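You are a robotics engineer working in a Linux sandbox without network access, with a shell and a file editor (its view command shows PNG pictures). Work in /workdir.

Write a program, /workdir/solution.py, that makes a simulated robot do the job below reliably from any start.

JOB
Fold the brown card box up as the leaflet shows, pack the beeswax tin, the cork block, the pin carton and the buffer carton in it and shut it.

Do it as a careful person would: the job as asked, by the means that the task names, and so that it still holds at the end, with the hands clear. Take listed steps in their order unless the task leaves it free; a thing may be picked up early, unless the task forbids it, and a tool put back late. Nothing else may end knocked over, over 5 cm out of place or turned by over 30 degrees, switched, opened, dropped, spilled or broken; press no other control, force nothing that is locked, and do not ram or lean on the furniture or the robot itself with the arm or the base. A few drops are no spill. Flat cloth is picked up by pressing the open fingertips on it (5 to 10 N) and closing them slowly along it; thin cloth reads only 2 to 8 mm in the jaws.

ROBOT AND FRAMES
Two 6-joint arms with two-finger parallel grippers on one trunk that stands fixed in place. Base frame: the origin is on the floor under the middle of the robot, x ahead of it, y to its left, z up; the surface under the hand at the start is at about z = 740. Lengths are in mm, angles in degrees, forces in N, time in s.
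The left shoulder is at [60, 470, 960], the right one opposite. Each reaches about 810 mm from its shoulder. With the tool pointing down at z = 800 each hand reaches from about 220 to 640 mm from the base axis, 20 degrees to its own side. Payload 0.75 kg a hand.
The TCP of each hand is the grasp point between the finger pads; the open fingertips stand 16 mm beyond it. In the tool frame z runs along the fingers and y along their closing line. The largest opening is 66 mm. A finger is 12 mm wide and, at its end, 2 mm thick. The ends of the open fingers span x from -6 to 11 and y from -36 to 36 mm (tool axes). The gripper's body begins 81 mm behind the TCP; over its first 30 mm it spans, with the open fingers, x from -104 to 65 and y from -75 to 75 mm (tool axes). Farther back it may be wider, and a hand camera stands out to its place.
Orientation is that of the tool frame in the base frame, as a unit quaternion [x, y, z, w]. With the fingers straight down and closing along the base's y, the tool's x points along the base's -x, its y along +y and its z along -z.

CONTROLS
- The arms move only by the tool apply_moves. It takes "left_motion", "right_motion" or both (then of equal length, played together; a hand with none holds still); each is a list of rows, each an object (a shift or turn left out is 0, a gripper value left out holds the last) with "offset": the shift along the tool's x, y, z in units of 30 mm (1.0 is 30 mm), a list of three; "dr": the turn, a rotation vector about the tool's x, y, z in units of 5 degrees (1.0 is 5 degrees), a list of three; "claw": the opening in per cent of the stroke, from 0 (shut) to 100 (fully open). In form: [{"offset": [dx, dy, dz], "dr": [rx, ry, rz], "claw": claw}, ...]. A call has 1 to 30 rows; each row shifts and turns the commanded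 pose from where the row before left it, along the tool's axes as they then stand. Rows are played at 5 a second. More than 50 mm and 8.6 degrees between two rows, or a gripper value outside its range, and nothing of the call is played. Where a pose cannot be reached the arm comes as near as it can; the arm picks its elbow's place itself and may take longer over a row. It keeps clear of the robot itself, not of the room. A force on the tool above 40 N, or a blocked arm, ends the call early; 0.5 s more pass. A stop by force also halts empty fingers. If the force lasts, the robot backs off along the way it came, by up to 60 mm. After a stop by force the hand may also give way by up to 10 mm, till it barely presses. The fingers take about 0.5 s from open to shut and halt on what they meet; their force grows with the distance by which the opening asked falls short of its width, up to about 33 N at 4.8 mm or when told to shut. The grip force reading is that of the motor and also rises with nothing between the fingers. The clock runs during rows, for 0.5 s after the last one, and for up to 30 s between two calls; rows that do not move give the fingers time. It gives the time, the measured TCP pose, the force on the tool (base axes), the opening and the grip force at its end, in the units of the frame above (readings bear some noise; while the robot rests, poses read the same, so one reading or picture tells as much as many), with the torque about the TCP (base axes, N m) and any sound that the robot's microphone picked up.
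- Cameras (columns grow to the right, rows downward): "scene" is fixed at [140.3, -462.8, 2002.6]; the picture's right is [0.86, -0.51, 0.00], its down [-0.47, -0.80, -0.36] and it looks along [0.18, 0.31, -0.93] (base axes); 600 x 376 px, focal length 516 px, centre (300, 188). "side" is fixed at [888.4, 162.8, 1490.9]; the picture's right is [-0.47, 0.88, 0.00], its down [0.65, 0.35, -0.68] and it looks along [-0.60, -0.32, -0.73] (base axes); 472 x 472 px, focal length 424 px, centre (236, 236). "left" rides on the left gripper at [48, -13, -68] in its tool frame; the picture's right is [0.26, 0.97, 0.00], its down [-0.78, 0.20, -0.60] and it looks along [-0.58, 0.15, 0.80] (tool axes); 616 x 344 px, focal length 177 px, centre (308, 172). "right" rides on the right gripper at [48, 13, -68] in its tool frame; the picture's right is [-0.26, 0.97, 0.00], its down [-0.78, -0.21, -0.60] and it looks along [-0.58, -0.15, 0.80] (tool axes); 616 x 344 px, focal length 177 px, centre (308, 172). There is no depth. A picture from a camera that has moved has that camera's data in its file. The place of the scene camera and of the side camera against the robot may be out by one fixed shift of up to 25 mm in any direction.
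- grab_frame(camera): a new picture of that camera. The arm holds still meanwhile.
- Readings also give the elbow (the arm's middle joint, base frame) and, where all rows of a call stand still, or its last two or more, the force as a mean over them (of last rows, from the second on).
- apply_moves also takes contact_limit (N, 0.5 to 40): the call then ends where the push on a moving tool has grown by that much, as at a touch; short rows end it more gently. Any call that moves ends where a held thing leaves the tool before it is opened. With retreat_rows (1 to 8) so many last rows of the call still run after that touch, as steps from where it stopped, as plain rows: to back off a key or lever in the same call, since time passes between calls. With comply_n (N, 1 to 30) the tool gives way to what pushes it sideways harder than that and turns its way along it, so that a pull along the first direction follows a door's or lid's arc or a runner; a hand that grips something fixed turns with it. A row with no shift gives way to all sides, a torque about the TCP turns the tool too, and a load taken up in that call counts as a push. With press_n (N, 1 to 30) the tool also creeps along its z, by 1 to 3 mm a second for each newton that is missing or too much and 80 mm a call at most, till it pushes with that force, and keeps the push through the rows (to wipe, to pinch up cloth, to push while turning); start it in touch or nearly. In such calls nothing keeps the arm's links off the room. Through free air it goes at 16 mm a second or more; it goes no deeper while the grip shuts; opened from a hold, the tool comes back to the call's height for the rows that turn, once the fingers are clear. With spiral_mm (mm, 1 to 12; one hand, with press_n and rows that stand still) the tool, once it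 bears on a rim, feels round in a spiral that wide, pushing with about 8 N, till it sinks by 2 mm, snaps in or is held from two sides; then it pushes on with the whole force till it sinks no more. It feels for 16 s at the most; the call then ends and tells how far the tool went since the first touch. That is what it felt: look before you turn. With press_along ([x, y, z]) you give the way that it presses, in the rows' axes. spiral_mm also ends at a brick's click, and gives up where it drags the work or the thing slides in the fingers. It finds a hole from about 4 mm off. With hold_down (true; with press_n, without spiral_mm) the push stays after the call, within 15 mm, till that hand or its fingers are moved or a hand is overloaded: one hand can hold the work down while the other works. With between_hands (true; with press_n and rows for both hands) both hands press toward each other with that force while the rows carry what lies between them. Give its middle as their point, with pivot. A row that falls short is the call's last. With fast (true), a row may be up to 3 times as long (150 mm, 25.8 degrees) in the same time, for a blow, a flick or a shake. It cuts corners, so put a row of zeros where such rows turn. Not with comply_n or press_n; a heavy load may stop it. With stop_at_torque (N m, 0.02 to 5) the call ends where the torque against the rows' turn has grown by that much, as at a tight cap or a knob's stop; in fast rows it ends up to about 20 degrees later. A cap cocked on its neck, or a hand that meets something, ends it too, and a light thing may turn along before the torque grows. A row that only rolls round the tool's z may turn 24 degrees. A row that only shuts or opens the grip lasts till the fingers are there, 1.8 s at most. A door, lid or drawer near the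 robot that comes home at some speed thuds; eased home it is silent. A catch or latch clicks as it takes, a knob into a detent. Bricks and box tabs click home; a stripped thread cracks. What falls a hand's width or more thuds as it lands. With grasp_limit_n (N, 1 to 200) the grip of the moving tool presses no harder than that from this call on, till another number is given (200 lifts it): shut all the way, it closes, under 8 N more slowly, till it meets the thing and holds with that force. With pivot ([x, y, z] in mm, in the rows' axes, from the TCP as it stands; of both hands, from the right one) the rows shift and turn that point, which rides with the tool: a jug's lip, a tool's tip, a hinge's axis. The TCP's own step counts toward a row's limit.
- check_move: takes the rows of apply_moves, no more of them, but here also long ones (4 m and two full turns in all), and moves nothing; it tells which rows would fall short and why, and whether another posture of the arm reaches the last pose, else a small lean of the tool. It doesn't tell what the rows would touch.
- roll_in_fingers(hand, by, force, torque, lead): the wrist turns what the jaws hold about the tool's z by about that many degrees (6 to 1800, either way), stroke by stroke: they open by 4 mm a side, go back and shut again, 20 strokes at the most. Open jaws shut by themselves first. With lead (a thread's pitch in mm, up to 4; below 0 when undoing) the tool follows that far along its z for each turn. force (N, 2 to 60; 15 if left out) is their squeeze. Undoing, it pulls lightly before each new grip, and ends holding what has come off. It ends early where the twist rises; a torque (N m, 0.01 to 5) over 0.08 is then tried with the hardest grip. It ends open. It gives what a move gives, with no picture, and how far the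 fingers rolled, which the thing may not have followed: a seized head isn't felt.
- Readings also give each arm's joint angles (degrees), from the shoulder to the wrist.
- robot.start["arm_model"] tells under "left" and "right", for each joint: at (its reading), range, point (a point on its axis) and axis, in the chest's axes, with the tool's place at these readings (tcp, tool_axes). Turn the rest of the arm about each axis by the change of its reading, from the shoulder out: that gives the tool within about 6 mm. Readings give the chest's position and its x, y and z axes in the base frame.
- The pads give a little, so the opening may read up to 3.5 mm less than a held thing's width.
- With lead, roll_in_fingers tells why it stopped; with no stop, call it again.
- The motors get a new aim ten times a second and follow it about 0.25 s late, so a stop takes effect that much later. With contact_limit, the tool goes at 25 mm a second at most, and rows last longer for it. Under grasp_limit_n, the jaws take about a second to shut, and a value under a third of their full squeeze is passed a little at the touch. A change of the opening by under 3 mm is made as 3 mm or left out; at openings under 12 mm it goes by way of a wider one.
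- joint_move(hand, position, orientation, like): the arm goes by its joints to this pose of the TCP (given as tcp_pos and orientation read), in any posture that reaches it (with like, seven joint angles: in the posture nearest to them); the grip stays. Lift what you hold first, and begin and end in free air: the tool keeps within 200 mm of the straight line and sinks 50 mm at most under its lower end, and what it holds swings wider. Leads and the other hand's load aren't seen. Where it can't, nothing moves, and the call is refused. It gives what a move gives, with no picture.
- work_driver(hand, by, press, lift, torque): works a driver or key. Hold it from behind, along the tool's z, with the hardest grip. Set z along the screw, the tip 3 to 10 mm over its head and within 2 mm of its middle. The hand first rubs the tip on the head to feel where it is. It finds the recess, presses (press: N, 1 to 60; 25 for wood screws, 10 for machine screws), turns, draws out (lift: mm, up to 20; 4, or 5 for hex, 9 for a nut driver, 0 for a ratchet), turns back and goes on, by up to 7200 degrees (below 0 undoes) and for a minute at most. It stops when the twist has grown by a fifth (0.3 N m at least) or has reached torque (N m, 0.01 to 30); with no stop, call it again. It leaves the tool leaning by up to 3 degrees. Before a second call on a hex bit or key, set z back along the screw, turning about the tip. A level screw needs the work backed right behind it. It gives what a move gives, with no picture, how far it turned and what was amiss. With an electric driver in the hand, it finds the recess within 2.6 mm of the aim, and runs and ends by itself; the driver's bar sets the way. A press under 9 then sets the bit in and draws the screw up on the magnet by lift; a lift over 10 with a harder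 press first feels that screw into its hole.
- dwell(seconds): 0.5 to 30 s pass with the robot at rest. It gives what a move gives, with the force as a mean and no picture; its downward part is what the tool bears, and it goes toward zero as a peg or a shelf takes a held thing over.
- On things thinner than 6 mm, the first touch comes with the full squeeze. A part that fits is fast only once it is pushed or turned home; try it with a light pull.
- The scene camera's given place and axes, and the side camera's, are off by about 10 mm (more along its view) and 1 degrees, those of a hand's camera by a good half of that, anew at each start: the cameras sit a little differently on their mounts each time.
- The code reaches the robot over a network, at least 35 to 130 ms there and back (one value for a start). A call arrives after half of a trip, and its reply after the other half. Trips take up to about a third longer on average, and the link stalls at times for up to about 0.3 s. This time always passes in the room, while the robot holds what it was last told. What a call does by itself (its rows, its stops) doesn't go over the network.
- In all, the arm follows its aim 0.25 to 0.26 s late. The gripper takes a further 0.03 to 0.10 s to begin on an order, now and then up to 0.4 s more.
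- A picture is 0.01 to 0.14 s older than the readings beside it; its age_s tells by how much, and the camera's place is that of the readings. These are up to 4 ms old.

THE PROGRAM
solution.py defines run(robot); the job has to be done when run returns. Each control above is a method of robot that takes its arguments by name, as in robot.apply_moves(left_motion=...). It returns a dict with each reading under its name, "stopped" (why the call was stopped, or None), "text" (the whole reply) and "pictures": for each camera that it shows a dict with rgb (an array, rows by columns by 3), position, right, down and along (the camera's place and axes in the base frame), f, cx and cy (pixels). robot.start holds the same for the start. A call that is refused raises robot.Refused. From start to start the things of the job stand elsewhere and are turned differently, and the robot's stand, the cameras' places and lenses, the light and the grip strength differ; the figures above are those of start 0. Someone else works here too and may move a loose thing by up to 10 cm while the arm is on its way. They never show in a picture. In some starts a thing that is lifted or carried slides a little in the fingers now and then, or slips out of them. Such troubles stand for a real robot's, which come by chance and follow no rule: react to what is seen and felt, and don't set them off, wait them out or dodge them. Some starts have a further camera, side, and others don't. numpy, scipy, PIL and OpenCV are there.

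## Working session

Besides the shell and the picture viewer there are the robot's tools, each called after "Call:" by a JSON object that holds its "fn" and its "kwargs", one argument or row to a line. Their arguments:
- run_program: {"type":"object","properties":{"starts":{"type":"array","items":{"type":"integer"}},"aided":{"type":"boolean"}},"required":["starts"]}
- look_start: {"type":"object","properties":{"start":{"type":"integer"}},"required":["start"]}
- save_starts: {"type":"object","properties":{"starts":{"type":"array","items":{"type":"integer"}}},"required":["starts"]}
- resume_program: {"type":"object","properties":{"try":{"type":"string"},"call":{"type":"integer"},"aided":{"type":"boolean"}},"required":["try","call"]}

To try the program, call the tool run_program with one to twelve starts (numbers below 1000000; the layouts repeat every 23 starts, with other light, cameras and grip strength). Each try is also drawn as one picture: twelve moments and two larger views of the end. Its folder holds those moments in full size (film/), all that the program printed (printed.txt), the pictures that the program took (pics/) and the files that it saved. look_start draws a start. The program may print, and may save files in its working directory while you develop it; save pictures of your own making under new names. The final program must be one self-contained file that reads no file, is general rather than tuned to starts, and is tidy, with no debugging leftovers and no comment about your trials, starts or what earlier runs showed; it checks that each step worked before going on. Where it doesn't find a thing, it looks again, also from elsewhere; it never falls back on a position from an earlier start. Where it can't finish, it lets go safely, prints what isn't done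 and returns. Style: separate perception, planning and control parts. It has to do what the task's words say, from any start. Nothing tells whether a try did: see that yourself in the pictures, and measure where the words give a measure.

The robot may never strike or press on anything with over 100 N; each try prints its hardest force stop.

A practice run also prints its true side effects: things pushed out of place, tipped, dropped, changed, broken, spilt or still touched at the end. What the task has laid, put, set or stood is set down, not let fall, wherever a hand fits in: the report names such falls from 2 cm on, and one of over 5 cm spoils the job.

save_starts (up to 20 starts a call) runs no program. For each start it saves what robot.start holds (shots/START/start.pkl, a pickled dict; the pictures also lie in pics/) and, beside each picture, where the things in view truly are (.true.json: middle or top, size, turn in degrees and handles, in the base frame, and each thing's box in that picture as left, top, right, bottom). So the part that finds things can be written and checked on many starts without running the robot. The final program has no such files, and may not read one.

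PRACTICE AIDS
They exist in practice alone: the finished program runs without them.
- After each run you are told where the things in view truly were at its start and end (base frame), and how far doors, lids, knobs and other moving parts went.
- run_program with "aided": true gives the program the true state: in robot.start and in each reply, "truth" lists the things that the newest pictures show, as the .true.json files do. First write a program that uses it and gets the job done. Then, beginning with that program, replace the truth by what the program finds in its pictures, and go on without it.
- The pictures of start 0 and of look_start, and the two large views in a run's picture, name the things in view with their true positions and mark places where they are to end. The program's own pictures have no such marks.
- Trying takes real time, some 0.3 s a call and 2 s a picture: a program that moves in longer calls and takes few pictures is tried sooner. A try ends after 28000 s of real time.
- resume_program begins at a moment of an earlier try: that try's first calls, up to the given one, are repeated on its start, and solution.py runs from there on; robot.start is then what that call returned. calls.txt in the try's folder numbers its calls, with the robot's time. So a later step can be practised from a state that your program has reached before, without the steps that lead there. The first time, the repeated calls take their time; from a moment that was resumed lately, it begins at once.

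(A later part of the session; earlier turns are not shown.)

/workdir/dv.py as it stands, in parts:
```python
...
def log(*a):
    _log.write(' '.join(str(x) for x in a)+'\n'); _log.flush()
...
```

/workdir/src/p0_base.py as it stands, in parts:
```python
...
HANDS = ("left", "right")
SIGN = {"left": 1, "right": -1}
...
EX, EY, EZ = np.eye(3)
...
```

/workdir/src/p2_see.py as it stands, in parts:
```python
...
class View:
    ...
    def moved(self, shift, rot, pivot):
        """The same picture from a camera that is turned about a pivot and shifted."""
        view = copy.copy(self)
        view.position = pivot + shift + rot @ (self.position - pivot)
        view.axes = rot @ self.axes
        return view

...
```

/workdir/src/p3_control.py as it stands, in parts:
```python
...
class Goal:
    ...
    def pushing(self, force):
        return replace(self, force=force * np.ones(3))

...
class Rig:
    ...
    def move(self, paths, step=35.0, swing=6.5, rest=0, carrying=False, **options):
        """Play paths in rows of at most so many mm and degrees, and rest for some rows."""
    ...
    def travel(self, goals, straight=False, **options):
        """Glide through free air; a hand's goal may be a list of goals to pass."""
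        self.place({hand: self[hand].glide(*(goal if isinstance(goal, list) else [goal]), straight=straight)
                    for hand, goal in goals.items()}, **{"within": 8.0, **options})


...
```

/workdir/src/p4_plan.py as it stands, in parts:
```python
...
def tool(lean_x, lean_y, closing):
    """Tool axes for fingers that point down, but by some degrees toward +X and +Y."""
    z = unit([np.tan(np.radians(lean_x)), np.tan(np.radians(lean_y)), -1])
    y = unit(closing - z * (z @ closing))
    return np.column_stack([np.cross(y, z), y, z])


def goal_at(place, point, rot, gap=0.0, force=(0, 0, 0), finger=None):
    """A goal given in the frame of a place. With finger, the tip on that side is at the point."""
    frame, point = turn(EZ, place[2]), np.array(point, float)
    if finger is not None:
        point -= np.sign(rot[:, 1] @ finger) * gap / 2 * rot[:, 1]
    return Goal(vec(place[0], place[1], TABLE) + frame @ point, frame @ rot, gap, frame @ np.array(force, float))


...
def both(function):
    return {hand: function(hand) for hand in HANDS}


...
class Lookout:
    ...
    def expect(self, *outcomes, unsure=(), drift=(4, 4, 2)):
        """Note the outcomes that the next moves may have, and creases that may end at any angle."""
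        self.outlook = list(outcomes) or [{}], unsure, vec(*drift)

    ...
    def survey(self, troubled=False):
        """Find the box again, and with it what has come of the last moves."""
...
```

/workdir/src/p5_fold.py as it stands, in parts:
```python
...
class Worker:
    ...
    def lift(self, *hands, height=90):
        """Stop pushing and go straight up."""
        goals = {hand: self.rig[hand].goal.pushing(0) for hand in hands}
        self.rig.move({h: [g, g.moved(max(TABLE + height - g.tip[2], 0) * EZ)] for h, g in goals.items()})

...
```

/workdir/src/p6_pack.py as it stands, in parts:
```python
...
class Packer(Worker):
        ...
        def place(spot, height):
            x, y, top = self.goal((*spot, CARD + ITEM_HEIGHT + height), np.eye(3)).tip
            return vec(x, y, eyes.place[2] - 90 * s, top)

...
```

```bash
cd /workdir && for d in runs/085* runs/079*; do echo $d; awk '/^== [0-9]/{k=$2} k==14' $d/log.txt | grep "slide:12[12]\|FIT" | cut -c1-170; done; for d in runs/07[0189]* runs/085*; do echo $d; awk '/^== [0-9]/{k=$2} k==8' $d/log.txt | grep "click\|let_go" | sed 's/ e(.*P([-0-9,]*)//' | cut -c1-170; done
```

```text
runs/085_start23
#303 slide:121 L(146.4,61.9,2.7) e(-3.6,1.9,-0.3) P(3,-4,-12) R(145.6,-63.7,2.0) e(-4.4,-3.7,-1.0) P(5,7,-14)  |  
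#304 slide:122 L(178.6,59.5,2.7) e(-2.0,-1.2,-0.3) P(7,-4,-8) R(180.8,-57.7,2.7) e(-0.4,1.6,-0.3) P(7,3,-8)  | box=260,-43,0/t44 
  FIT 107 0.70 240 lid (257,-40,-0) off(-3.2,3.3,-0.2) LBE=87(+0) RBE=88(+1) BW=46(+2) LW=98(-1) RW=100(+2) 
#313 slide:121 L(147.9,61.8,2.5) e(-2.1,1.8,-0.5) P(3,-3,-12) R(147.4,-62.7,2.2) e(-2.6,-2.7,-0.8) P(1,3,-10)  |  
#314 slide:122 L(175.1,60.9,2.7) e(0.7,0.4,-0.3) P(7,-3,-5) R(175.7,-61.2,2.8) e(1.0,-1.7,-0.2) P(6,4,-6)  | box=266,-44,0/t43 BW=43 
  FIT 113 0.70 255 lid (263,-40,0) off(-3.4,3.5,0.1) LBE=87(+0) RBE=88(+1) BW=45(+2) LW=98(-1) RW=101(+2) 
#323 slide:121 L(147.9,62.1,2.3) e(-2.1,2.1,-0.7) P(2,-4,-13) R(145.7,-63.2,2.1) e(-4.3,-3.2,-0.9) P(5,4,-14)  |  
#324 slide:122 L(165.5,57.0,2.6) e(-3.4,-3.3,-0.4) P(8,-4,-9) R(166.4,-57.3,2.3) e(-2.2,2.3,-0.7) P(7,4,-10)  | box=268,-44,0/t43 
  FIT 113 0.71 249 lid (265,-41,0) off(-3.4,3.3,0.2) LBE=87(+0) RBE=88(+1) BW=45(+2) LW=98(-1) RW=101(+2) 
#333 slide:121 L(146.6,62.5,2.1) e(-3.4,2.5,-0.9) P(5,-4,-16) R(146.3,-63.1,1.7) e(-3.7,-3.1,-1.3) P(3,2,-16)  |  
#334 slide:122 L(158.0,56.9,2.2) e(-9.1,-3.6,-0.8) P(10,-5,-14) R(160.0,-56.5,2.1) e(-6.8,3.0,-0.9) P(9,3,-12)  |  
  FIT 114 0.69 260 lid (265,-40,0) off(-3.0,3.6,0.1) LBE=87(-0) RBE=88(+1) BW=45(+2) LW=98(-1) RW=101(+2) 
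runs/085_start24
#268 slide:121 L(147.8,64.2,1.4) e(-2.2,4.2,-1.6) P(5,-8,-13) R(147.1,-62.6,1.3) e(-2.9,-2.6,-1.7) P(3,2,-9)  |  
#269 slide:122 L(182.6,55.1,1.9) e(4.1,2.3,-1.1) P(6,-5,-6) R(178.8,-69.8,1.7) e(2.3,-2.6,-1.3) P(6,2,-5)  | box=284,-67,3/t43 BW=43 
  FIT 119 0.69 276 lid (282,-67,3) off(-1.8,-0.5,-0.1) LBE=87(-0) RBE=88(+0) BW=44(+0) LW=96(-0) RW=99(-1) 
  FIT 122 0.70 278 base (280,-67,3) off(-2.6,0.0,0.3) LBE=89(+1) RBE=89(+2) BW=41(-1) LW=97(+0) RW=99(-0) 
runs/085_start25
#310 slide:121 L(148.5,62.9,2.7) e(-1.5,2.9,-0.3) P(3,-5,-15) R(147.7,-62.5,2.4) e(-2.3,-2.5,-0.6) P(0,1,-9)  |  
#311 slide:122 L(174.5,59.0,2.5) e(1.0,2.0,-0.5) P(6,-5,-8) R(175.8,-64.5,2.3) e(0.8,-1.6,-0.7) P(8,3,-8)  | box=284,-37,-1/t42 BW=42 
  FIT 128 0.72 274 lid (282,-39,-0) off(-1.4,-1.9,0.2) LBE=87(+0) RBE=87(+1) BW=43(+1) LW=101(-1) RW=103(+1) 
  FIT 126 0.71 277 base (281,-39,-0) off(-1.2,-1.3,-0.3) LBE=87(+0) RBE=88(+2) BW=42(-0) LW=101(-1) RW=103(+0) 
runs/085_start26
#287 slide:121 L(147.8,62.1,2.3) e(-2.2,2.1,-0.7) P(4,-3,-9) R(147.5,-62.6,2.3) e(-2.5,-2.6,-0.7) P(3,5,-13)  |  
#288 slide:122 L(178.8,66.9,2.4) e(2.2,1.6,-0.6) P(7,-3,-6) R(181.6,-54.4,2.4) e(1.3,0.3,-0.6) P(6,4,-7)  | box=272,-37,-2/t43 BW=43 
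  FIT 143 0.78 277 lid (275,-36,-2) off(2.7,0.7,-0.1) LBE=86(-0) RBE=86(-0) BW=44(+1) LW=100(+0) RW=100(+1) 
  FIT 144 0.77 282 base (274,-37,-2) off(3.1,0.4,0.2) LBE=87(+1) RBE=87(+1) BW=42(+0) LW=100(-0) RW=100(+1) 
runs/079_start11
#279 slide:121 L(184.3,58.6,1.8) e(4.5,2.9,-1.2) P(4,-3,-5) R(176.0,-65.1,2.3) e(1.6,-0.9,-0.7) P(7,2,-7)  | box=287,9,3/t43 BW=42 RW=102 
  FIT 139 0.76 278 lid (282,8,4) off(-4.5,-1.3,0.1) LS=90(-1) RS=89(+0) LFE=90(-0) RFE=90(+0) LBE=88(+1) RBE=86(-0) FW=89(-0) WT=80(-0) IW=100(+0) BW=43(+0) LW=100(-1) RW
  FIT 133 0.71 291 base (281,8,4) off(-4.1,-1.2,0.7) LS=90(-1) RS=90(+1) LFE=90(-0) RFE=90(+0) LBE=88(+1) RBE=87(+1) FW=90(+0) WT=79(-0) IW=99(-0) BW=42(+0) LW=100(-1) RW
runs/079_start22
#284 slide:121 L(174.8,64.3,2.5) e(1.3,1.7,-0.5) P(7,-4,-7) R(177.5,-58.9,2.5) e(2.9,-1.5,-0.5) P(5,3,-6)  | box=283,-30,1/t43 BW=42 
  FIT 125 0.68 294 lid (283,-30,-0) off(0.6,-0.3,-0.7) LS=90(-1) RS=90(+0) LFE=90(-0) RFE=90(-0) LBE=87(+0) RBE=86(-0) FW=89(-0) WT=80(-0) IW=100(+1) BW=43(+1) LW=103(-1)
  FIT 118 0.67 287 base (282,-30,-0) off(1.1,-1.0,-0.1) LS=90(-1) RS=90(+0) LFE=89(-0) RFE=89(-0) LBE=88(+2) RBE=87(+1) FW=90(+0) WT=79(-1) IW=99(+0) BW=42(+0) LW=103(-1)
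runs/079_start4
#293 slide:121 L(182.3,53.8,2.5) e(3.0,2.5,-0.5) P(8,-8,-8) R(179.2,-65.3,2.8) e(1.5,3.4,-0.2) P(7,2,-9)  | box=284,-102,0/t43 BW=43 
  FIT 120 0.69 277 lid (284,-104,-0) off(-0.2,-2.2,-0.1) LS=90(-1) RS=90(-0) LFE=90(-0) RFE=90(-0) LBE=87(+0) RBE=86(-0) FW=89(-0) WT=80(-1) IW=99(+1) BW=44(+1) LW=103(-1
  FIT 115 0.67 277 base (283,-104,-0) off(-0.0,-1.9,-0.2) LS=90(-1) RS=90(-1) LFE=89(-0) RFE=89(-0) LBE=88(+2) RBE=88(+2) FW=90(+0) WT=79(-2) IW=99(+1) BW=41(+0) LW=103(-
runs/079_start8
#282 slide:121 L(174.0,62.7,3.3) e(-1.7,-0.9,0.3) P(7,-3,-8) R(177.8,-57.6,2.8) e(1.0,-1.1,-0.2) P(7,5,-8)  | box=278,-24,-2/t43 BW=43 
  FIT 102 0.62 281 lid (279,-21,-2) off(1.0,2.4,-0.0) LS=90(-0) RS=90(-0) LFE=90(-0) RFE=90(-0) LBE=86(-0) RBE=89(+2) FW=89(-0) WT=80(-1) IW=100(+1) BW=43(+0) LW=103(-1) 
  FIT 98 0.61 277 base (278,-21,-2) off(1.7,2.0,-0.4) LS=89(-1) RS=90(-0) LFE=89(-0) RFE=90(-0) LBE=88(+2) RBE=88(+1) FW=89(-0) WT=79(-1) IW=99(+1) BW=42(+0) LW=103(-1) R
runs/070_start0
runs/070_start11
#135 let_go:55 R(-56.8,-40.2,100.6) w29.9  | FW=67 WT=11 IW=1 
#153 let_go:55 R(-59.1,-40.3,96.0) w29.9  | box=357,10,8 FW=67 WT=17 IW=0 
runs/070_start13
runs/070_start4
runs/071_start0
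#171 let_go:65 R(-54.7,-49.1,103.0) w51.5  | box=348,-55,1 RS=73 LFE=74 RFE=74 FW=51 WT=1 IW=53 
#173 let_go:65 L(32.0,73.0,50.1)  | box=347,-53,1 
#187 let_go:65 R(-54.5,-50.3,104.0) w52.7  | box=349,-53,1 LS=74 LFE=75 RFE=75 FW=52 WT=1 IW=53 
#189 let_go:65 L(31.2,73.9,48.8)  | box=348,-52,1 
#203 let_go:65 R(-52.6,-49.0,104.5) w52.0  | box=349,-51,2 LFE=76 RFE=76 FW=53 WT=1 IW=53 
#205 let_go:65 L(30.3,73.5,50.7)  | box=348,-50,2 
runs/071_start11
#165 let_go:65 R(-55.0,-47.9,104.1) w51.0  | box=351,9,5 LFE=74 RFE=74 FW=53 WT=1 IW=52 
#167 let_go:65 L(28.4,73.1,49.9)  | box=350,11,5 
#181 let_go:65 R(-57.8,-50.4,105.2) w55.0  | box=352,11,5 LFE=75 RFE=75 FW=53 WT=1 IW=52 
#183 let_go:65 L(29.3,74.9,49.1)  | box=351,13,5 
#198 let_go:65 R(-54.9,-49.1,103.9) w51.0  | box=352,12,6 LFE=76 RFE=76 FW=54 WT=1 IW=52 
#200 let_go:65 L(29.6,74.7,50.4)  | box=351,13,6 
runs/071_start13
#155 let_go:65 R(-51.9,-49.2,104.3) w51.2  | box=351,-79,3 LFE=74 RFE=74 FW=53 WT=1 IW=50 
#157 let_go:65 L(29.4,74.2,51.2)  | box=349,-77,3 
#171 let_go:65 R(-61.0,-50.0,104.7) w55.9  | box=352,-77,4 LFE=75 RFE=75 FW=53 WT=1 IW=50 
#173 let_go:65 L(28.5,73.4,49.3)  | box=350,-75,4 
#187 let_go:65 R(-57.4,-50.2,106.1) w51.0  | box=352,-74,4 LFE=76 RFE=76 FW=53 WT=1 IW=50 
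#189 let_go:65 L(31.8,74.1,48.9)  | box=351,-72,4 
runs/071_start4
runs/078_start0
#155 let_go:65 R(-52.3,-51.9,89.0) w52.2  | LFE=87 RFE=87 FW=53 WT=53 IW=8 
#157 let_go:65 L(34.0,79.0,49.2)  | box=354,-56,1 
#181 roll_inne:290 R(-57.5,-38.6,21.6) w12.7 heard: click, click | box=356,-55,1 WT=80 IW=100 
#183 let_go:65 R(-58.6,-37.6,100.9) w29.5  | FW=89 
runs/078_start11
#170 roll_inne:290 R(-55.6,-34.9,27.4) w11.4 heard: click, click | WT=80 IW=101 
#172 let_go:65 R(-56.3,-40.5,101.6) w30.1  | LFE=87 RFE=87 FW=53 WT=53 IW=67 
#192 let_go:65 R(-62.4,-47.1,93.5) w25.3  | box=363,9,7 LS=88 LFE=87 RFE=87 FW=53 WT=27 IW=73 
#194 let_go:65 L(32.4,80.3,50.4)  | box=361,11,7 
#231 let_go:65 R(-62.2,-38.7,96.2) w30.1  | LS=88 RS=88 LFE=87 RFE=87 FW=53 WT=27 IW=73 BW=0 
runs/078_start13
#173 roll_inne:290 R(-57.1,-38.5,20.8) w13.0 heard: click, click | box=358,-79,3 WT=80 IW=100 
#175 let_go:65 R(-58.3,-39.5,99.0) w29.4  | FW=89 
runs/078_start4
#184 roll_inne:290 R(-57.7,-36.6,20.4) w13.2 heard: click, click | box=355,-103,-1 WT=81 IW=99 
#186 let_go:65 R(-58.8,-38.6,96.2) w30.5  | FW=89 
runs/079_start11
#169 roll_inne:295 R(-58.2,-39.2,24.8) w12.1 heard: click, click | box=357,16,4 WT=80 IW=100 
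#170 let_go:65 R(-58.4,-39.0,28.7) w40.3  | FW=89 
runs/079_start22
#170 roll_inne:295 R(-57.1,-38.1,25.5) w11.9 heard: click, click | WT=80 IW=100 
#171 let_go:65 R(-57.8,-38.9,29.8) w40.0  | FW=89 
runs/079_start4
#178 roll_inne:295 R(-58.2,-37.8,22.5) w13.8 heard: click, click | box=355,-100,1 WT=81 IW=100 
#179 let_go:65 R(-56.6,-40.9,28.7) w39.7  | FW=89 IW=98 
runs/079_start8
#160 roll_inne:295 R(-57.3,-38.2,22.4) w12.5 heard: click, click | WT=81 IW=100 
#161 let_go:65 R(-57.5,-38.7,30.1) w39.6  | FW=89 
runs/085_start23
#166 let_go:65 R(-57.4,-39.6,27.3) w39.9  | IW=108 
runs/085_start24
#157 roll_inne:296 R(-57.6,-39.1,22.0) w12.4 heard: click, click | WT=81 IW=100 
#158 let_go:65 R(-58.0,-39.2,28.2) w40.3  | FW=89 
runs/085_start25
#186 roll_inne:296 R(-57.6,-39.8,24.9) w12.2 heard: click, click | box=355,-37,0 WT=81 IW=100 
#187 let_go:65 R(-59.7,-41.4,26.7) w40.5  | FW=89 
runs/085_start26
#171 roll_inne:296 R(-57.8,-38.5,20.7) w13.0 heard: click, click | WT=80 IW=100 
#172 let_go:65 R(-57.8,-39.5,26.7) w40.0  | FW=89 
```

View /workdir/runs/085_start23/film.png

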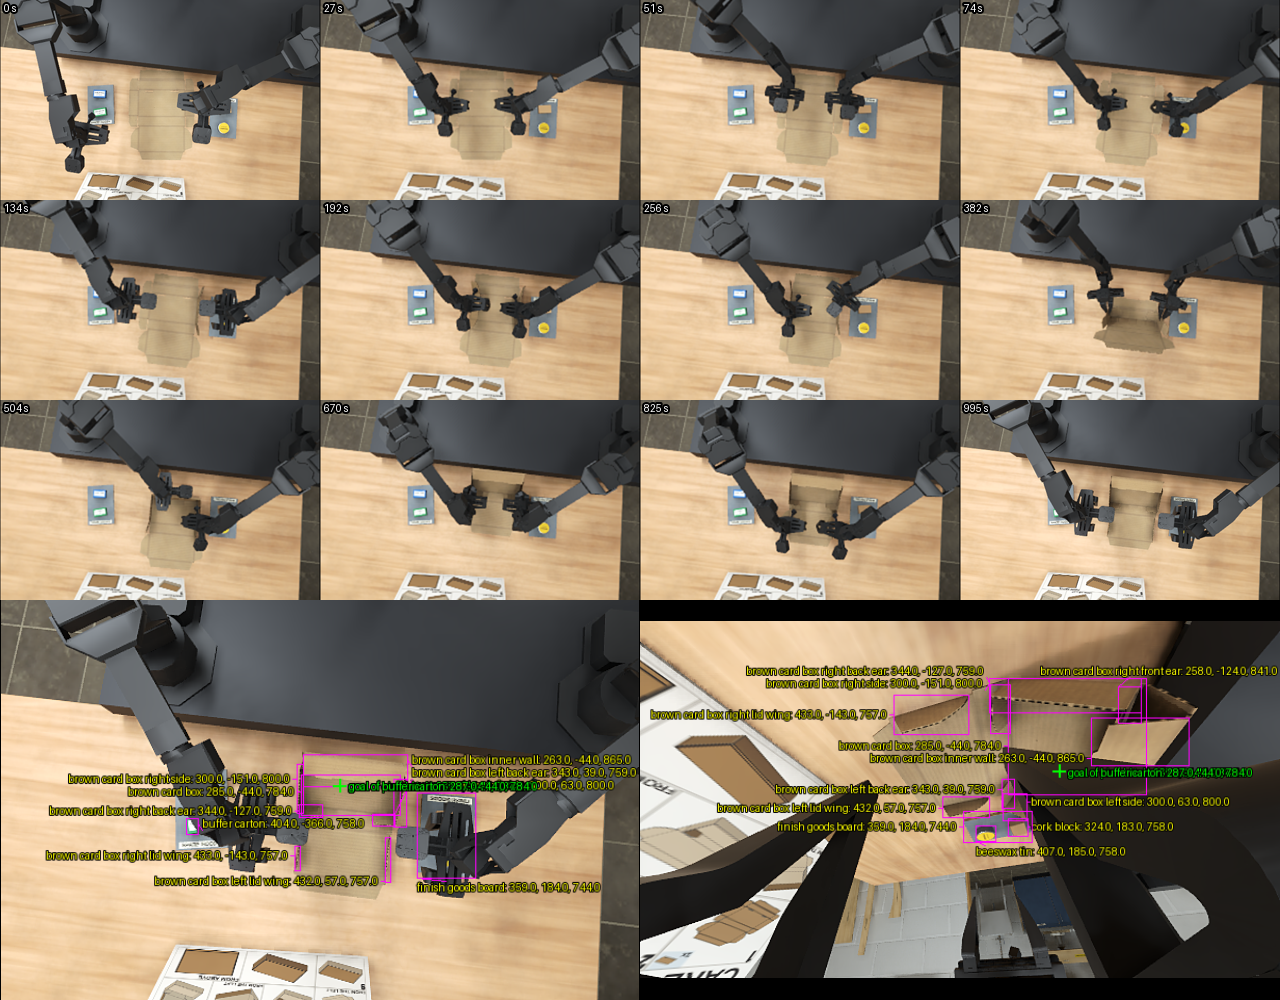

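```bash
cd /workdir && ./L 085_start23 0 6 | grep "==\|slide:12[12]\|FIT\|scoop:15[26]\|tip_up" | cut -c1-200; echo; ./L 085_start25 0 6 | grep "==\|slide:12[12]\|FIT\|scoop:15[26]\|tip_up" | cut -c1-200
```

```text
== 0 find the blank @ 0 t=0 real=0 
== 1 calibrate @ 9 t=22 real=18 (340,-40,0)
#14 slide:121 L(21.0,90.7,2.0) e(-2.3,2.7,-1.0) P(2,-5,-11) R(18.9,-89.8,1.5) e(-4.4,-1.8,-1.5) P(5,4,-13)  |  
#15 slide:122 L(49.7,137.7,2.5) e(1.4,2.9,-0.5) P(-1,5,-2) R(32.0,-38.4,1.7) e(0.9,1.9,-1.3) P(4,5,-6)  | box=342,-54,2 
  FIT 100 0.63 267 base (342,-45,1) off(0.4,8.8,-1.1)  
== 2 fold the left side up @ 28 t=51 real=37 
#37 scoop:152 L(1.0,114.9,6.3) e(1.0,-2.3,0.6) P(2,-18,-2) R(-1.8,-44.3,1.8) e(-1.8,-0.3,-1.2) P(-1,8,-18)  | box=343,-56,1 
#38 scoop:156 L(1.9,113.6,13.8) e(0.9,1.9,-9.6) P(1,-17,4)  | LS=10 
#39 scoop:156 L(2.3,108.8,27.5) e(1.3,3.0,-6.4) P(2,-19,-3)  | LS=30 
#40 scoop:156 L(2.3,99.3,39.5) e(1.3,-1.3,0.1) P(3,-18,-13)  | box=343,-57,1 LS=50 
  FIT 115 0.65 287 base (341,-54,1) off(-1.8,3.7,-0.2) LS=88(-1) LFE=-16(+1) LBE=-16(+0) 
== 3 fold the right side up @ 49 t=118 real=82 
#54 slide:121 L(12.1,66.6,2.9) e(-2.9,0.6,-0.1) P(2,-3,-12) R(12.0,-68.4,2.7) e(-3.0,-2.4,-0.3) P(4,5,-13)  | box=344,-58,1 
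#55 slide:122 L(16.0,82.9,3.3) e(1.1,2.6,0.3) P(-3,5,-2) R(15.9,-50.7,2.6) e(2.6,1.0,-0.4) P(3,7,-10)  | box=347,-43,0 LS=86 
  FIT 117 0.65 299 base (344,-40,0) off(-2.9,3.5,0.1) LS=85(-0) LFE=-16(+0) LBE=-17(-0) 
#68 scoop:152 L(0.8,45.2,2.4) e(0.8,1.2,-0.6) P(-2,-6,-20) R(2.9,-115.2,5.8) e(2.9,2.0,0.0) P(1,16,-2)  | box=346,-41,1 
#69 scoop:156 R(3.7,-113.0,17.8) e(0.7,-1.0,-5.6) P(2,17,4)  | box=347,-40,1 RS=17 
#70 scoop:156 R(3.7,-103.9,34.8) e(0.8,2.1,1.0) P(4,17,-7)  | RS=42 
  FIT 136 0.66 330 base (343,-34,1) off(-2.5,3.9,-0.4) LS=85(-0) RS=88(+1) LFE=-16(+1) RFE=-13(-0) LBE=-17(-0) RBE=-13(+0) 
== 4 fold the left front ear in @ 79 t=201 real=131 
  FIT 134 0.67 323 base (342,-36,1) off(-3.0,3.5,-0.3) LS=86(-0) RS=88(+1) LFE=87(+0) RFE=-14(-1) LBE=-17(-1) RBE=-12(+0) WT=4(+4) 
== 5 fold the right front ear in @ 96 t=266 real=176 
  FIT 131 0.66 321 base (340,-34,0) off(-2.8,2.9,0.3) LS=86(-0) RS=86(+1) LFE=87(+1) RFE=87(-0) LBE=-17(-0) RBE=-13(+0) WT=5(+5) IW=4(+4) 
== 6 fold the front wall up @ 112 t=328 real=221 
#119 tip_up:214 L(81.0,109.4,50.5) e(10.5,-0.6,5.9) P(0,-1,-7) w1.9 R(79.9,-112.1,47.8) e(9.4,-0.4,3.2) P(2,2,-8) w1.9  | box=344,-38,1/t59 FW=60 
#120 tip_up:214 L(73.8,108.5,50.8) e(3.3,-1.5,6.2) P(4,-4,-19) w2.3 R(73.6,-113.1,47.4) e(3.2,-1.3,2.7) P(1,3,-18) w2.3  | box=344,-38,1/t68 LS=80 FW=68 
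#121 tip_up:216 L(52.8,110.4,50.8) e(6.3,0.3,6.2) P(-4,2,-6) w2.3 R(52.4,-111.7,47.5) e(5.9,-0.1,2.8) P(-5,-3,-6) w2.3  | box=344,-38,1/t69 
#122 tip_up:217  | box=344,-38,1/t70 FW=70 
#123 tip_up:218 L(0.7,110.3,34.9) e(6.6,-0.5,10.6) P(2,-3,-1) w2.3 R(0.1,-110.7,33.9) e(6.0,0.3,9.6) P(3,2,-1) w2.3  | box=360,-37,1/t3 FW=39 
#124 tip_up:218 L(-4.9,111.0,24.9) e(1.0,0.3,0.7) P(5,-3,-3) w1.9 R(-4.7,-110.1,24.5) e(1.1,0.8,0.2) P(4,3,-2) w1.9  | box=356,-36,1/t4 BW=3 
#125 tip_up:219 L(-4.5,107.3,24.4) e(1.4,1.3,-0.3) P(4,-4,-2) w1.9 R(-4.8,-105.8,23.6) e(1.1,0.4,-1.2) P(4,3,-1) w1.9  | box=356,-36,1/t3 LS=91 RS=91 
  FIT 127 0.65 317 base (353,-33,1) off(-3.1,3.3,-0.4) LS=88(-0) RS=88(+1) LFE=88(+1) RFE=88(+1) LBE=-15(-0) RBE=-12(+1) FW=37(-1) 

== 0 find the blank @ 0 t=0 real=0 
== 1 calibrate @ 7 t=20 real=18 (340,-40,0)
#12 slide:121 L(-21.0,89.9,3.2) e(-1.0,1.9,0.2) P(4,-4,-15) R(-21.2,-90.8,3.2) e(-1.2,-2.8,0.2) P(3,6,-15)  | box=390,21,-6 
#13 slide:122 L(-64.1,24.1,3.9) e(5.4,0.7,0.9) P(1,-9,-12) R(-53.0,-153.0,3.5) e(0.3,-1.2,0.5) P(-4,-4,-5)  | box=360,-24,-5 
  FIT 87 0.60 264 base (355,-29,-4) off(-4.8,-3.5,0.8)  
#24 slide:121 L(-3.8,90.7,3.3) e(-3.6,2.7,0.3) P(10,-12,-22) R(-3.8,-90.7,2.7) e(-3.6,-2.7,-0.3) P(7,7,-18)  |  
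#25 slide:122 L(-18.3,76.1,4.0) e(3.3,0.9,1.0) P(-5,-1,-5) R(-9.5,-102.1,3.2) e(-0.8,-1.8,0.2) P(-2,-2,-3)  | box=351,-34,-3 
  FIT 97 0.62 264 base (346,-39,-2) off(-4.5,-3.5,1.2)  
== 2 fold the left side up @ 38 t=64 real=50 
#43 slide:121 L(6.8,90.6,3.1) e(-0.1,2.6,0.1) P(3,-5,-12) R(4.5,-90.4,2.9) e(-2.4,-2.4,-0.1) P(3,4,-12)  |  
#44 slide:122 L(-2.2,86.4,3.6) e(2.5,2.3,0.6) P(-5,-1,-4) R(-0.4,-95.6,3.2) e(-2.6,-3.8,0.2) P(-3,-2,-2)  | box=345,-39,-1 
  FIT 99 0.63 265 base (342,-41,-1) off(-2.9,-1.6,-0.0)  
#57 scoop:152 L(0.1,114.9,6.7) e(0.1,-2.3,1.0) P(4,-20,-6) R(2.7,-46.4,2.9) e(2.7,-2.4,-0.1) P(0,12,-23)  | box=346,-41,-1 
#58 scoop:156 L(0.4,114.3,15.0) e(0.3,2.4,-8.4) P(1,-17,4)  | LS=12 
#59 scoop:156 L(0.3,110.8,25.6) e(0.2,5.0,-8.3) P(4,-20,-2)  | box=347,-41,-1 LS=27 
#60 scoop:156 L(0.6,99.6,40.3) e(0.5,-1.1,0.9) P(5,-20,-15)  | LS=52 
  FIT 121 0.67 291 base (344,-43,-1) off(-2.8,-1.6,0.8) LS=88(-1) LFE=-16(+0) LBE=-16(+0) 
== 3 fold the right side up @ 69 t=146 real=101 
#78 scoop:152 L(1.5,45.0,3.3) e(1.5,1.0,0.3) P(2,-12,-25) R(0.4,-116.3,6.1) e(0.4,0.9,0.3) P(6,20,-5)  | box=349,-41,-2 
#79 scoop:156 R(0.5,-115.4,16.3) e(0.1,-2.2,-7.1) P(0,15,5)  | box=349,-41,-1 RS=14 
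#80 scoop:156 R(1.3,-108.5,32.0) e(0.9,-1.3,-1.9) P(5,19,-5)  | RS=38 
  FIT 144 0.70 321 base (348,-42,-1) off(-2.4,-0.7,-0.2) LS=88(-0) RS=90(-0) LFE=-16(-0) RFE=-26(-0) LBE=-17(-0) RBE=-25(+0) WT=4(+4) 
== 4 fold the left front ear in @ 89 t=212 real=140 
  FIT 140 0.70 314 base (349,-40,-1) off(-3.1,-1.5,-0.1) LS=87(-0) RS=90(-0) LFE=87(+0) RFE=-26(-0) LBE=-17(-1) RBE=-25(+0) WT=5(+5) IW=4(+4) 
== 5 fold the right front ear in @ 106 t=275 real=184 
  FIT 135 0.68 315 base (349,-41,-1) off(-3.0,-1.8,-0.1) LS=87(-0) RS=87(+0) LFE=88(+1) RFE=88(+0) LBE=-17(-1) RBE=-26(-0) WT=5(+5) IW=5(+5) 
== 6 fold the front wall up @ 123 t=338 real=228 
#128 slide:121 L(12.4,68.0,3.4) e(-2.6,2.0,0.4) P(4,-6,-13) R(14.8,-67.7,3.1) e(-0.2,-1.7,0.1) P(4,5,-13)  | box=352,-40,-1 LS=85 
#129 slide:122 L(4.0,69.7,3.5) e(1.1,2.7,0.5) P(-6,3,-4) R(6.5,-66.6,3.3) e(1.2,-1.6,0.3) P(-5,0,-5)  | box=344,-39,-1 
  FIT 136 0.68 315 base (342,-40,-1) off(-2.1,-0.7,0.0) LS=84(+0) RS=86(+0) LFE=87(+0) RFE=88(-0) LBE=-17(-0) RBE=-26(-0) WT=5(+5) IW=5(+5) 
#140 tip_up:214 L(76.1,111.2,49.7) e(7.3,-2.2,5.0) P(2,-1,-9) w1.7 R(74.5,-107.4,48.3) e(5.7,0.8,3.7) P(1,1,-7) w1.7  | box=404,-38,-1/t70 LS=79 FW=70 
#141 tip_up:214 L(65.2,112.1,45.6) e(-3.6,-1.4,1.0) P(6,-5,-18) w1.7 R(65.6,-106.7,44.3) e(-3.1,1.6,-0.3) P(6,4,-16) w2.0  | box=370,-37,-1/t88 RS=80 LFE=89 FW=89 
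#142 tip_up:216 L(46.4,113.5,46.0) e(1.6,0.4,1.4) P(-3,4,-4) w1.7 R(45.4,-107.1,44.7) e(0.6,1.6,0.0) P(-5,-4,-5) w1.7  | box=350,-36,-1/t89 RS=78 
#143 tip_up:217  | box=346,-36,-1/t89 
#144 tip_up:218 L(-2.1,111.2,34.3) e(5.5,0.2,10.0) P(3,-3,-1) w1.7 R(-4.7,-108.9,34.2) e(2.9,1.8,9.9) P(3,1,-0) w1.7  | box=362,-38,-1/t16 LFE=86 FW=50 
#145 tip_up:218 L(-8.4,111.2,24.5) e(-0.9,0.2,0.2) P(4,-2,-0) w1.7 R(-9.1,-109.1,23.8) e(-1.6,1.6,-0.5) P(4,3,-1) w1.7  | box=353,-37,-1/t2 LS=77 
#146 tip_up:219 L(-8.4,106.5,24.0) e(-0.9,0.2,-0.7) P(4,-3,-1) w1.7 R(-8.4,-104.4,25.3) e(-0.8,1.4,0.6) P(3,1,-1) w1.7  | box=353,-37,-1/t1 LS=91 RS=90 LFE=88 
  FIT 133 0.68 315 base (351,-39,-1) off(-2.9,-1.7,0.5) LS=88(-0) RS=90(-0) LFE=89(+2) RFE=88(+1) LBE=-17(-0) RBE=-25(-0) FW=48(-2) 
```

```bash
cd /workdir && cat > ex1.py <<'E'
from dv import *
def extra(job):
    rig,eyes,w=job.rig,job.eyes,job.folder
    def trial(tag,lean,splay,closing,dx,newtons=5,x=150,gap=0):
        log('---',tag)
        def spot(h,d=0): return goal_at(eyes.place,(x+d,SIGN[h]*60,CARD),tool(lean,-splay*SIGN[h],closing(h)),gap)
        rig.travel(both(lambda h:spot(h).moved(75*EZ)))
        rig.place(both(lambda h:spot(h).moved(14*EZ)),within=4)
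        rig.move(both(lambda h:spot(h).pushing(-newtons*EZ)),step=4)
        for k in (1,2):
            rig.move(both(lambda h:spot(h,dx*k/2).pushing(3*np.sign(dx)*EX-newtons*EZ)),step=10)
        w.lift(*HANDS); eyes.expect({'box':eyes.place+[dx,0,0]},{},drift=(7,7,3)); eyes.survey()
    Y=lambda h:EY
    trial('plain',0,18,Y,30)
    trial('back',0,18,Y,-20)
    trial('lean20',20,18,Y,30)
    trial('lean-15',-15,18,Y,20)
    trial('closeX',0,18,lambda h:SIGN[h]*EX,20)
    trial('light',0,18,Y,20,newtons=1)
E
./R "resume=('085_start23',298),upto=14,extra=extra" "from ex1 import extra"
```

```text
(no output)
```

Call:
{"fn": "resume_program", "kwargs": {
  "try": "085_start23",
  "call": 298,
  "aided": true
}}

```text
start 23: the program ran to its end; ended at 1022 s after 60 calls; force stops 0; side effects: none; picture: runs/086_start23/film.png
truly, at the start (base frame, mm): brown card box middle [328.0, -99.0, 741.0], turned -83.0 degrees; beeswax tin middle [407.0, 185.0, 758.0], turned -88.0 degrees; brown card box inside top [329.0, -99.0, 743.0], turned -83.0 degrees; cork block middle [324.0, 183.0, 758.0], turned -80.0 degrees; pin carton middle [322.0, -381.0, 758.0], turned 95.0 degrees; buffer carton middle [404.0, -366.0, 758.0], turned 106.0 degrees; brown card box right back ear middle [424.0, -216.0, 741.0], turned to 0.0 degrees (shut 90.0, open 0.0); spare goods board middle [369.0, -373.0, 744.0], turned 100.0 degrees; brown card box right lid wing middle [504.0, -197.0, 741.0], turned to 0.0 degrees (shut 90.0, open 0.0); brown card box left side middle [313.0, 29.0, 741.0], turned to 0.0 degrees (shut 90.0, open 0.0); brown card box left back ear middle [395.0, 38.0, 741.0], turned to 0.0 degrees (shut 90.0, open 0.0); brown card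 box right side middle [342.0, -226.0, 741.0], turned to 0.0 degrees (shut 90.0, open 0.0); brown card box left lid wing middle [477.0, 37.0, 741.0], turned to 0.0 degrees (shut 90.0, open 0.0); brown card box left front ear middle [228.0, 19.0, 741.0], turned to -0.0 degrees (shut 90.0, open 0.0); brown card box back wall middle [410.0, -89.0, 741.0], turned to -0.0 degrees (shut 90.0, open 0.0); finish goods board middle [359.0, 184.0, 744.0], turned -88.0 degrees
truly, at the end (base frame, mm): brown card box middle [304.0, -43.0, 783.0], turned -89.0 degrees; beeswax tin middle [407.0, 185.0, 758.0], turned -88.0 degrees; brown card box inside top [307.0, -43.0, 783.0], turned -89.0 degrees; cork block middle [324.0, 183.0, 758.0], turned -80.0 degrees; pin carton middle [322.0, -381.0, 758.0], turned 95.0 degrees; buffer carton middle [404.0, -366.0, 758.0], turned 106.0 degrees; brown card box right side middle [321.0, -150.0, 799.0], turned to 87.3 degrees (shut 90.0, open 0.0); brown card box left side middle [316.0, 64.0, 799.0], turned to 88.5 degrees (shut 90.0, open 0.0); brown card box left lid wing middle [450.0, 61.0, 757.0], turned to 95.8 degrees (shut 90.0, open 0.0); brown card box right front ear middle [277.0, -124.0, 839.0], turned to 86.9 degrees (shut 90.0, open 0.0); brown card box right lid wing middle [455.0, -139.0, 757.0], turned to 97.1 degrees (shut 90.0, open 0.0); brown card box left front ear middle [273.0, 36.0, 839.0], turned to 87.0 degrees (shut 90.0, open 0.0); brown card box right back ear middle [366.0, -125.0, 760.0], turned to 86.9 degrees (shut 90.0, open 0.0); brown card box left back ear middle [362.0, 41.0, 759.0], turned to 86.1 degrees (shut 90.0, open 0.0); finish goods board middle [359.0, 184.0, 744.0], turned -88.0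 degrees; brown card box inner wall middle [280.0, -44.0, 863.0], turned to 61.3 degrees (shut 90.0, open 0.0)
truly, parts that move: brown card box right back ear turns from 90 (shut) to 0 (open) degrees: 0 at the start, -27.9 to 147.6 on the way, 86.9 at the end; brown card box right lid wing turns from 90 (shut) to 0 (open) degrees: 0 at the start, 0 to 164.2 on the way, 97.1 at the end; brown card box left side turns from 90 (shut) to 0 (open) degrees: 0 at the start, 0 to 148 on the way, 88.5 at the end; brown card box left back ear turns from 90 (shut) to 0 (open) degrees: 0 at the start, -34.7 to 146.5 on the way, 86.1 at the end; brown card box right side turns from 90 (shut) to 0 (open) degrees: 0 at the start, 0 to 146.2 on the way, 87.3 at the end; brown card box left lid wing turns from 90 (shut) to 0 (open) degrees: 0 at the start, 0 to 167.4 on the way, 95.8 at the end; brown card box left front ear turns from 90 (shut) to 0 (open) degrees: -0 at the start, -34.8 to 145.5 on the way, 87 at the end; brown card box back wall turns from 90 (shut) to 0 (open) degrees: -0 at the start, -0 to 90.7 on the way, 41.8 at the end
```

```bash
cd /workdir && grep -v " pic \|hover\|lift" runs/086*/log.txt | cut -c1-170
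```

```text
== 14 set the box on its base @ 298 t=933 real=0 
--- plain
#299  L(150.5,59.4,77.4) e(0.5,-0.6,-0.6) P(4,-5,-2) R(150.0,-60.7,78.5) e(-0.0,-0.7,0.5) P(3,2,-0)  | box=254,-43,0/t44 LS=89 RS=88 LFE=88 RFE=87 LBE=87 RBE=87 FW=44 WT=
#300  L(150.1,59.2,18.1) e(0.1,-0.8,1.1) P(-1,0,-1) R(148.9,-60.9,17.4) e(-1.1,-0.9,0.4) P(0,1,-1)  |  
#301  L(147.1,61.7,2.5) e(-2.9,1.7,-0.5) P(4,-5,-13) R(146.8,-62.6,2.3) e(-3.2,-2.6,-0.7) P(5,6,-13)  |  
#302  L(161.6,57.4,2.8) e(-3.4,-2.6,-0.2) P(7,-4,-8) R(165.5,-58.7,2.6) e(0.5,1.3,-0.4) P(6,2,-6)  | box=258,-44,0/t44 
#303  L(176.1,57.0,2.8) e(-3.9,-3.0,-0.2) P(8,-4,-8) R(180.7,-58.0,2.8) e(0.7,2.0,-0.2) P(7,3,-7)  | box=262,-44,0/t44 
  FIT 110 0.70 247 lid (259,-41,-0) off(-3.2,3.4,-0.1) LBE=88(+2) RBE=88(+1) BW=46(+3) LW=98(-1) RW=101(+2) 
--- back
#308  L(150.1,59.7,76.6) e(0.1,-0.4,-1.4) P(3,-5,-1) R(151.8,-59.9,76.7) e(1.8,0.1,-1.3) P(3,3,-1)  |  
#309  L(148.5,61.5,16.5) e(-1.5,1.5,-0.5) P(0,0,-2) R(149.8,-60.7,15.9) e(-0.2,-0.7,-1.1) P(-1,-1,-1)  |  
#310  L(148.3,61.0,2.7) e(-1.7,1.0,-0.3) P(2,-2,-8) R(146.6,-62.1,2.4) e(-3.4,-2.1,-0.6) P(1,2,-8)  | box=262,-44,0/t44 
#311  L(137.0,60.2,3.1) e(-3.0,0.2,0.1) P(-6,2,-2) R(137.1,-61.5,2.6) e(-2.9,-1.5,-0.4) P(-5,-2,-1)  | box=258,-44,0/t43 
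#312  L(126.6,59.5,2.9) e(-3.4,-0.5,-0.1) P(-6,3,-0) R(123.4,-60.8,2.6) e(-6.6,-0.8,-0.4) P(-5,-3,-2)  | box=256,-44,0/t43 
  FIT 109 0.67 265 lid (253,-41,0) off(-2.3,3.4,0.0) LBE=88(+2) RBE=88(+1) BW=46(+3) LW=98(-0) RW=100(+2) 
--- lean20
#317  L(150.5,59.0,77.9) e(0.5,-1.0,-0.1) P(3,-4,-1) R(150.8,-62.2,77.0) e(0.8,-2.2,-1.0) P(0,1,-1)  |  
#318  L(149.3,60.2,16.6) e(-0.7,0.2,-0.4) P(-1,1,-2) R(151.0,-60.7,18.3) e(1.0,-0.7,1.3) P(0,-1,-1)  |  
#319  L(148.3,62.4,5.3) e(-1.7,2.4,2.3) P(7,-9,-17) R(148.3,-62.0,4.8) e(-1.7,-2.0,1.8) P(7,7,-18)  |  
#320  L(160.5,55.5,6.0) e(-4.5,-4.5,3.0) P(7,-4,-11) R(160.2,-55.2,5.4) e(-4.8,4.8,2.4) P(7,4,-12)  |  
#321  L(175.6,53.9,5.9) e(-4.4,-6.1,2.9) P(7,-3,-10) R(175.7,-53.7,5.7) e(-4.3,6.3,2.7) P(7,2,-11)  | box=260,-44,0/t43 
  FIT 111 0.69 252 lid (256,-41,0) off(-3.3,3.4,0.0) LBE=87(+1) RBE=88(+1) BW=45(+2) LW=98(-0) RW=100(+2) 
--- lean-15
#326  L(149.9,59.4,77.0) e(-0.1,-0.6,-1.0) P(4,-5,0) R(150.2,-58.6,76.7) e(0.2,1.4,-1.3) P(4,4,-1)  |  
#327  L(150.0,58.7,18.0) e(-0.0,-1.3,1.0) P(-1,0,-2) R(148.7,-60.8,17.7) e(-1.3,-0.8,0.7) P(0,0,-1)  |  
#328  L(148.0,61.2,2.9) e(-2.0,1.2,-0.1) P(3,-4,-11) R(145.9,-62.2,2.6) e(-4.1,-2.2,-0.4) P(7,8,-14)  | RW=97 
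#329  L(157.0,58.1,3.3) e(-3.0,-1.9,0.3) P(10,-5,-9) R(159.7,-57.0,3.2) e(-0.3,3.0,0.2) P(7,2,-9)  | box=262,-44,0/t43 
#330  L(166.0,57.4,3.1) e(-4.0,-2.6,0.1) P(9,-4,-8) R(169.7,-56.3,3.4) e(-0.3,3.7,0.4) P(7,2,-9)  | box=264,-45,1/t43 
  FIT 112 0.69 252 lid (260,-41,0) off(-3.1,3.5,-0.3) LBE=87(+0) RBE=88(+1) BW=45(+2) LW=97(-1) RW=99(+2) 
--- closeX
#335  L(157.0,65.1,82.0) e(7.0,5.1,4.0) P(4,-7,-3) R(154.3,-68.6,75.2) e(4.3,-8.6,-2.8) P(3,7,2)  |  
#336  L(158.6,64.6,81.1) e(8.6,4.6,3.1) P(4,-9,-6) R(155.3,-68.8,74.8) e(5.3,-8.8,-3.2) P(2,8,3)  |  
#337  L(159.7,63.9,81.2) e(9.7,3.9,3.2) P(2,-11,-5) R(156.5,-68.4,74.4) e(6.5,-8.4,-3.6) P(1,10,3)  |  
#338  L(158.4,64.3,18.7) e(8.4,4.3,1.7) P(-1,-8,-7) R(155.5,-70.3,12.0) e(5.5,-10.3,-5.0) P(-1,9,4)  |  
#339  L(156.8,65.1,15.3) e(6.8,5.1,-1.7) P(2,-12,-10) R(155.1,-69.7,10.4) e(5.1,-9.7,-6.6) P(-1,12,8)  |  
#340  L(155.9,65.2,14.9) e(5.9,5.2,-2.1) P(-2,-11,-8) R(154.8,-69.8,10.0) e(4.8,-9.8,-7.0) P(0,13,7)  |  
#341  L(156.6,65.4,6.3) e(6.6,5.4,3.3) P(1,-19,-17) R(152.5,-68.6,4.0) e(2.5,-8.6,1.0) P(3,23,-14)  |  
#342  L(169.2,69.2,5.2) e(9.2,9.2,2.2) P(8,-23,-17) R(160.9,-66.4,4.4) e(0.9,-6.4,1.4) P(12,26,-15)  | box=272,-43,1/t43 BW=42 
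#343  L(180.8,69.4,5.3) e(10.8,9.4,2.3) P(8,-23,-16) R(170.4,-65.4,4.2) e(0.4,-5.4,1.2) P(12,25,-13)  | box=281,-42,1/t42 
  FIT 117 0.68 273 lid (278,-39,1) off(-3.4,2.4,0.3) LBE=87(+1) RBE=88(+1) BW=45(+3) LW=98(-1) RW=99(+2) 
--- light
#350  L(146.8,60.1,74.7) e(-3.2,0.1,-3.3) P(4,-3,-0) R(149.6,-56.5,82.2) e(-0.4,3.5,4.2) P(4,3,-1)  |  
#351  L(149.2,58.9,14.8) e(-0.8,-1.1,-2.2) P(0,1,-1) R(147.7,-58.5,16.7) e(-2.3,1.5,-0.3) P(0,0,-1)  |  
#352  L(149.3,59.0,3.1) e(-0.7,-1.0,0.1) P(1,0,-3) R(148.1,-60.3,2.7) e(-1.9,-0.3,-0.3) P(4,3,-6)  |  
#353  L(171.9,67.4,3.7) e(11.9,7.4,0.7) P(5,-4,-2) R(171.1,-64.9,3.2) e(11.1,-4.9,0.2) P(3,3,-2)  | box=289,-43,1/t42 
#354  L(181.0,68.3,3.3) e(11.0,8.3,0.3) P(4,-5,-2) R(180.6,-64.8,4.0) e(10.6,-4.8,1.0) P(3,3,-2)  | box=290,-44,2/t42 LW=96 
  FIT 117 0.69 265 lid (285,-40,1) off(-3.1,3.6,-0.4) LBE=87(+1) RBE=88(+1) BW=45(+3) LW=95(-0) RW=99(+2) 
```

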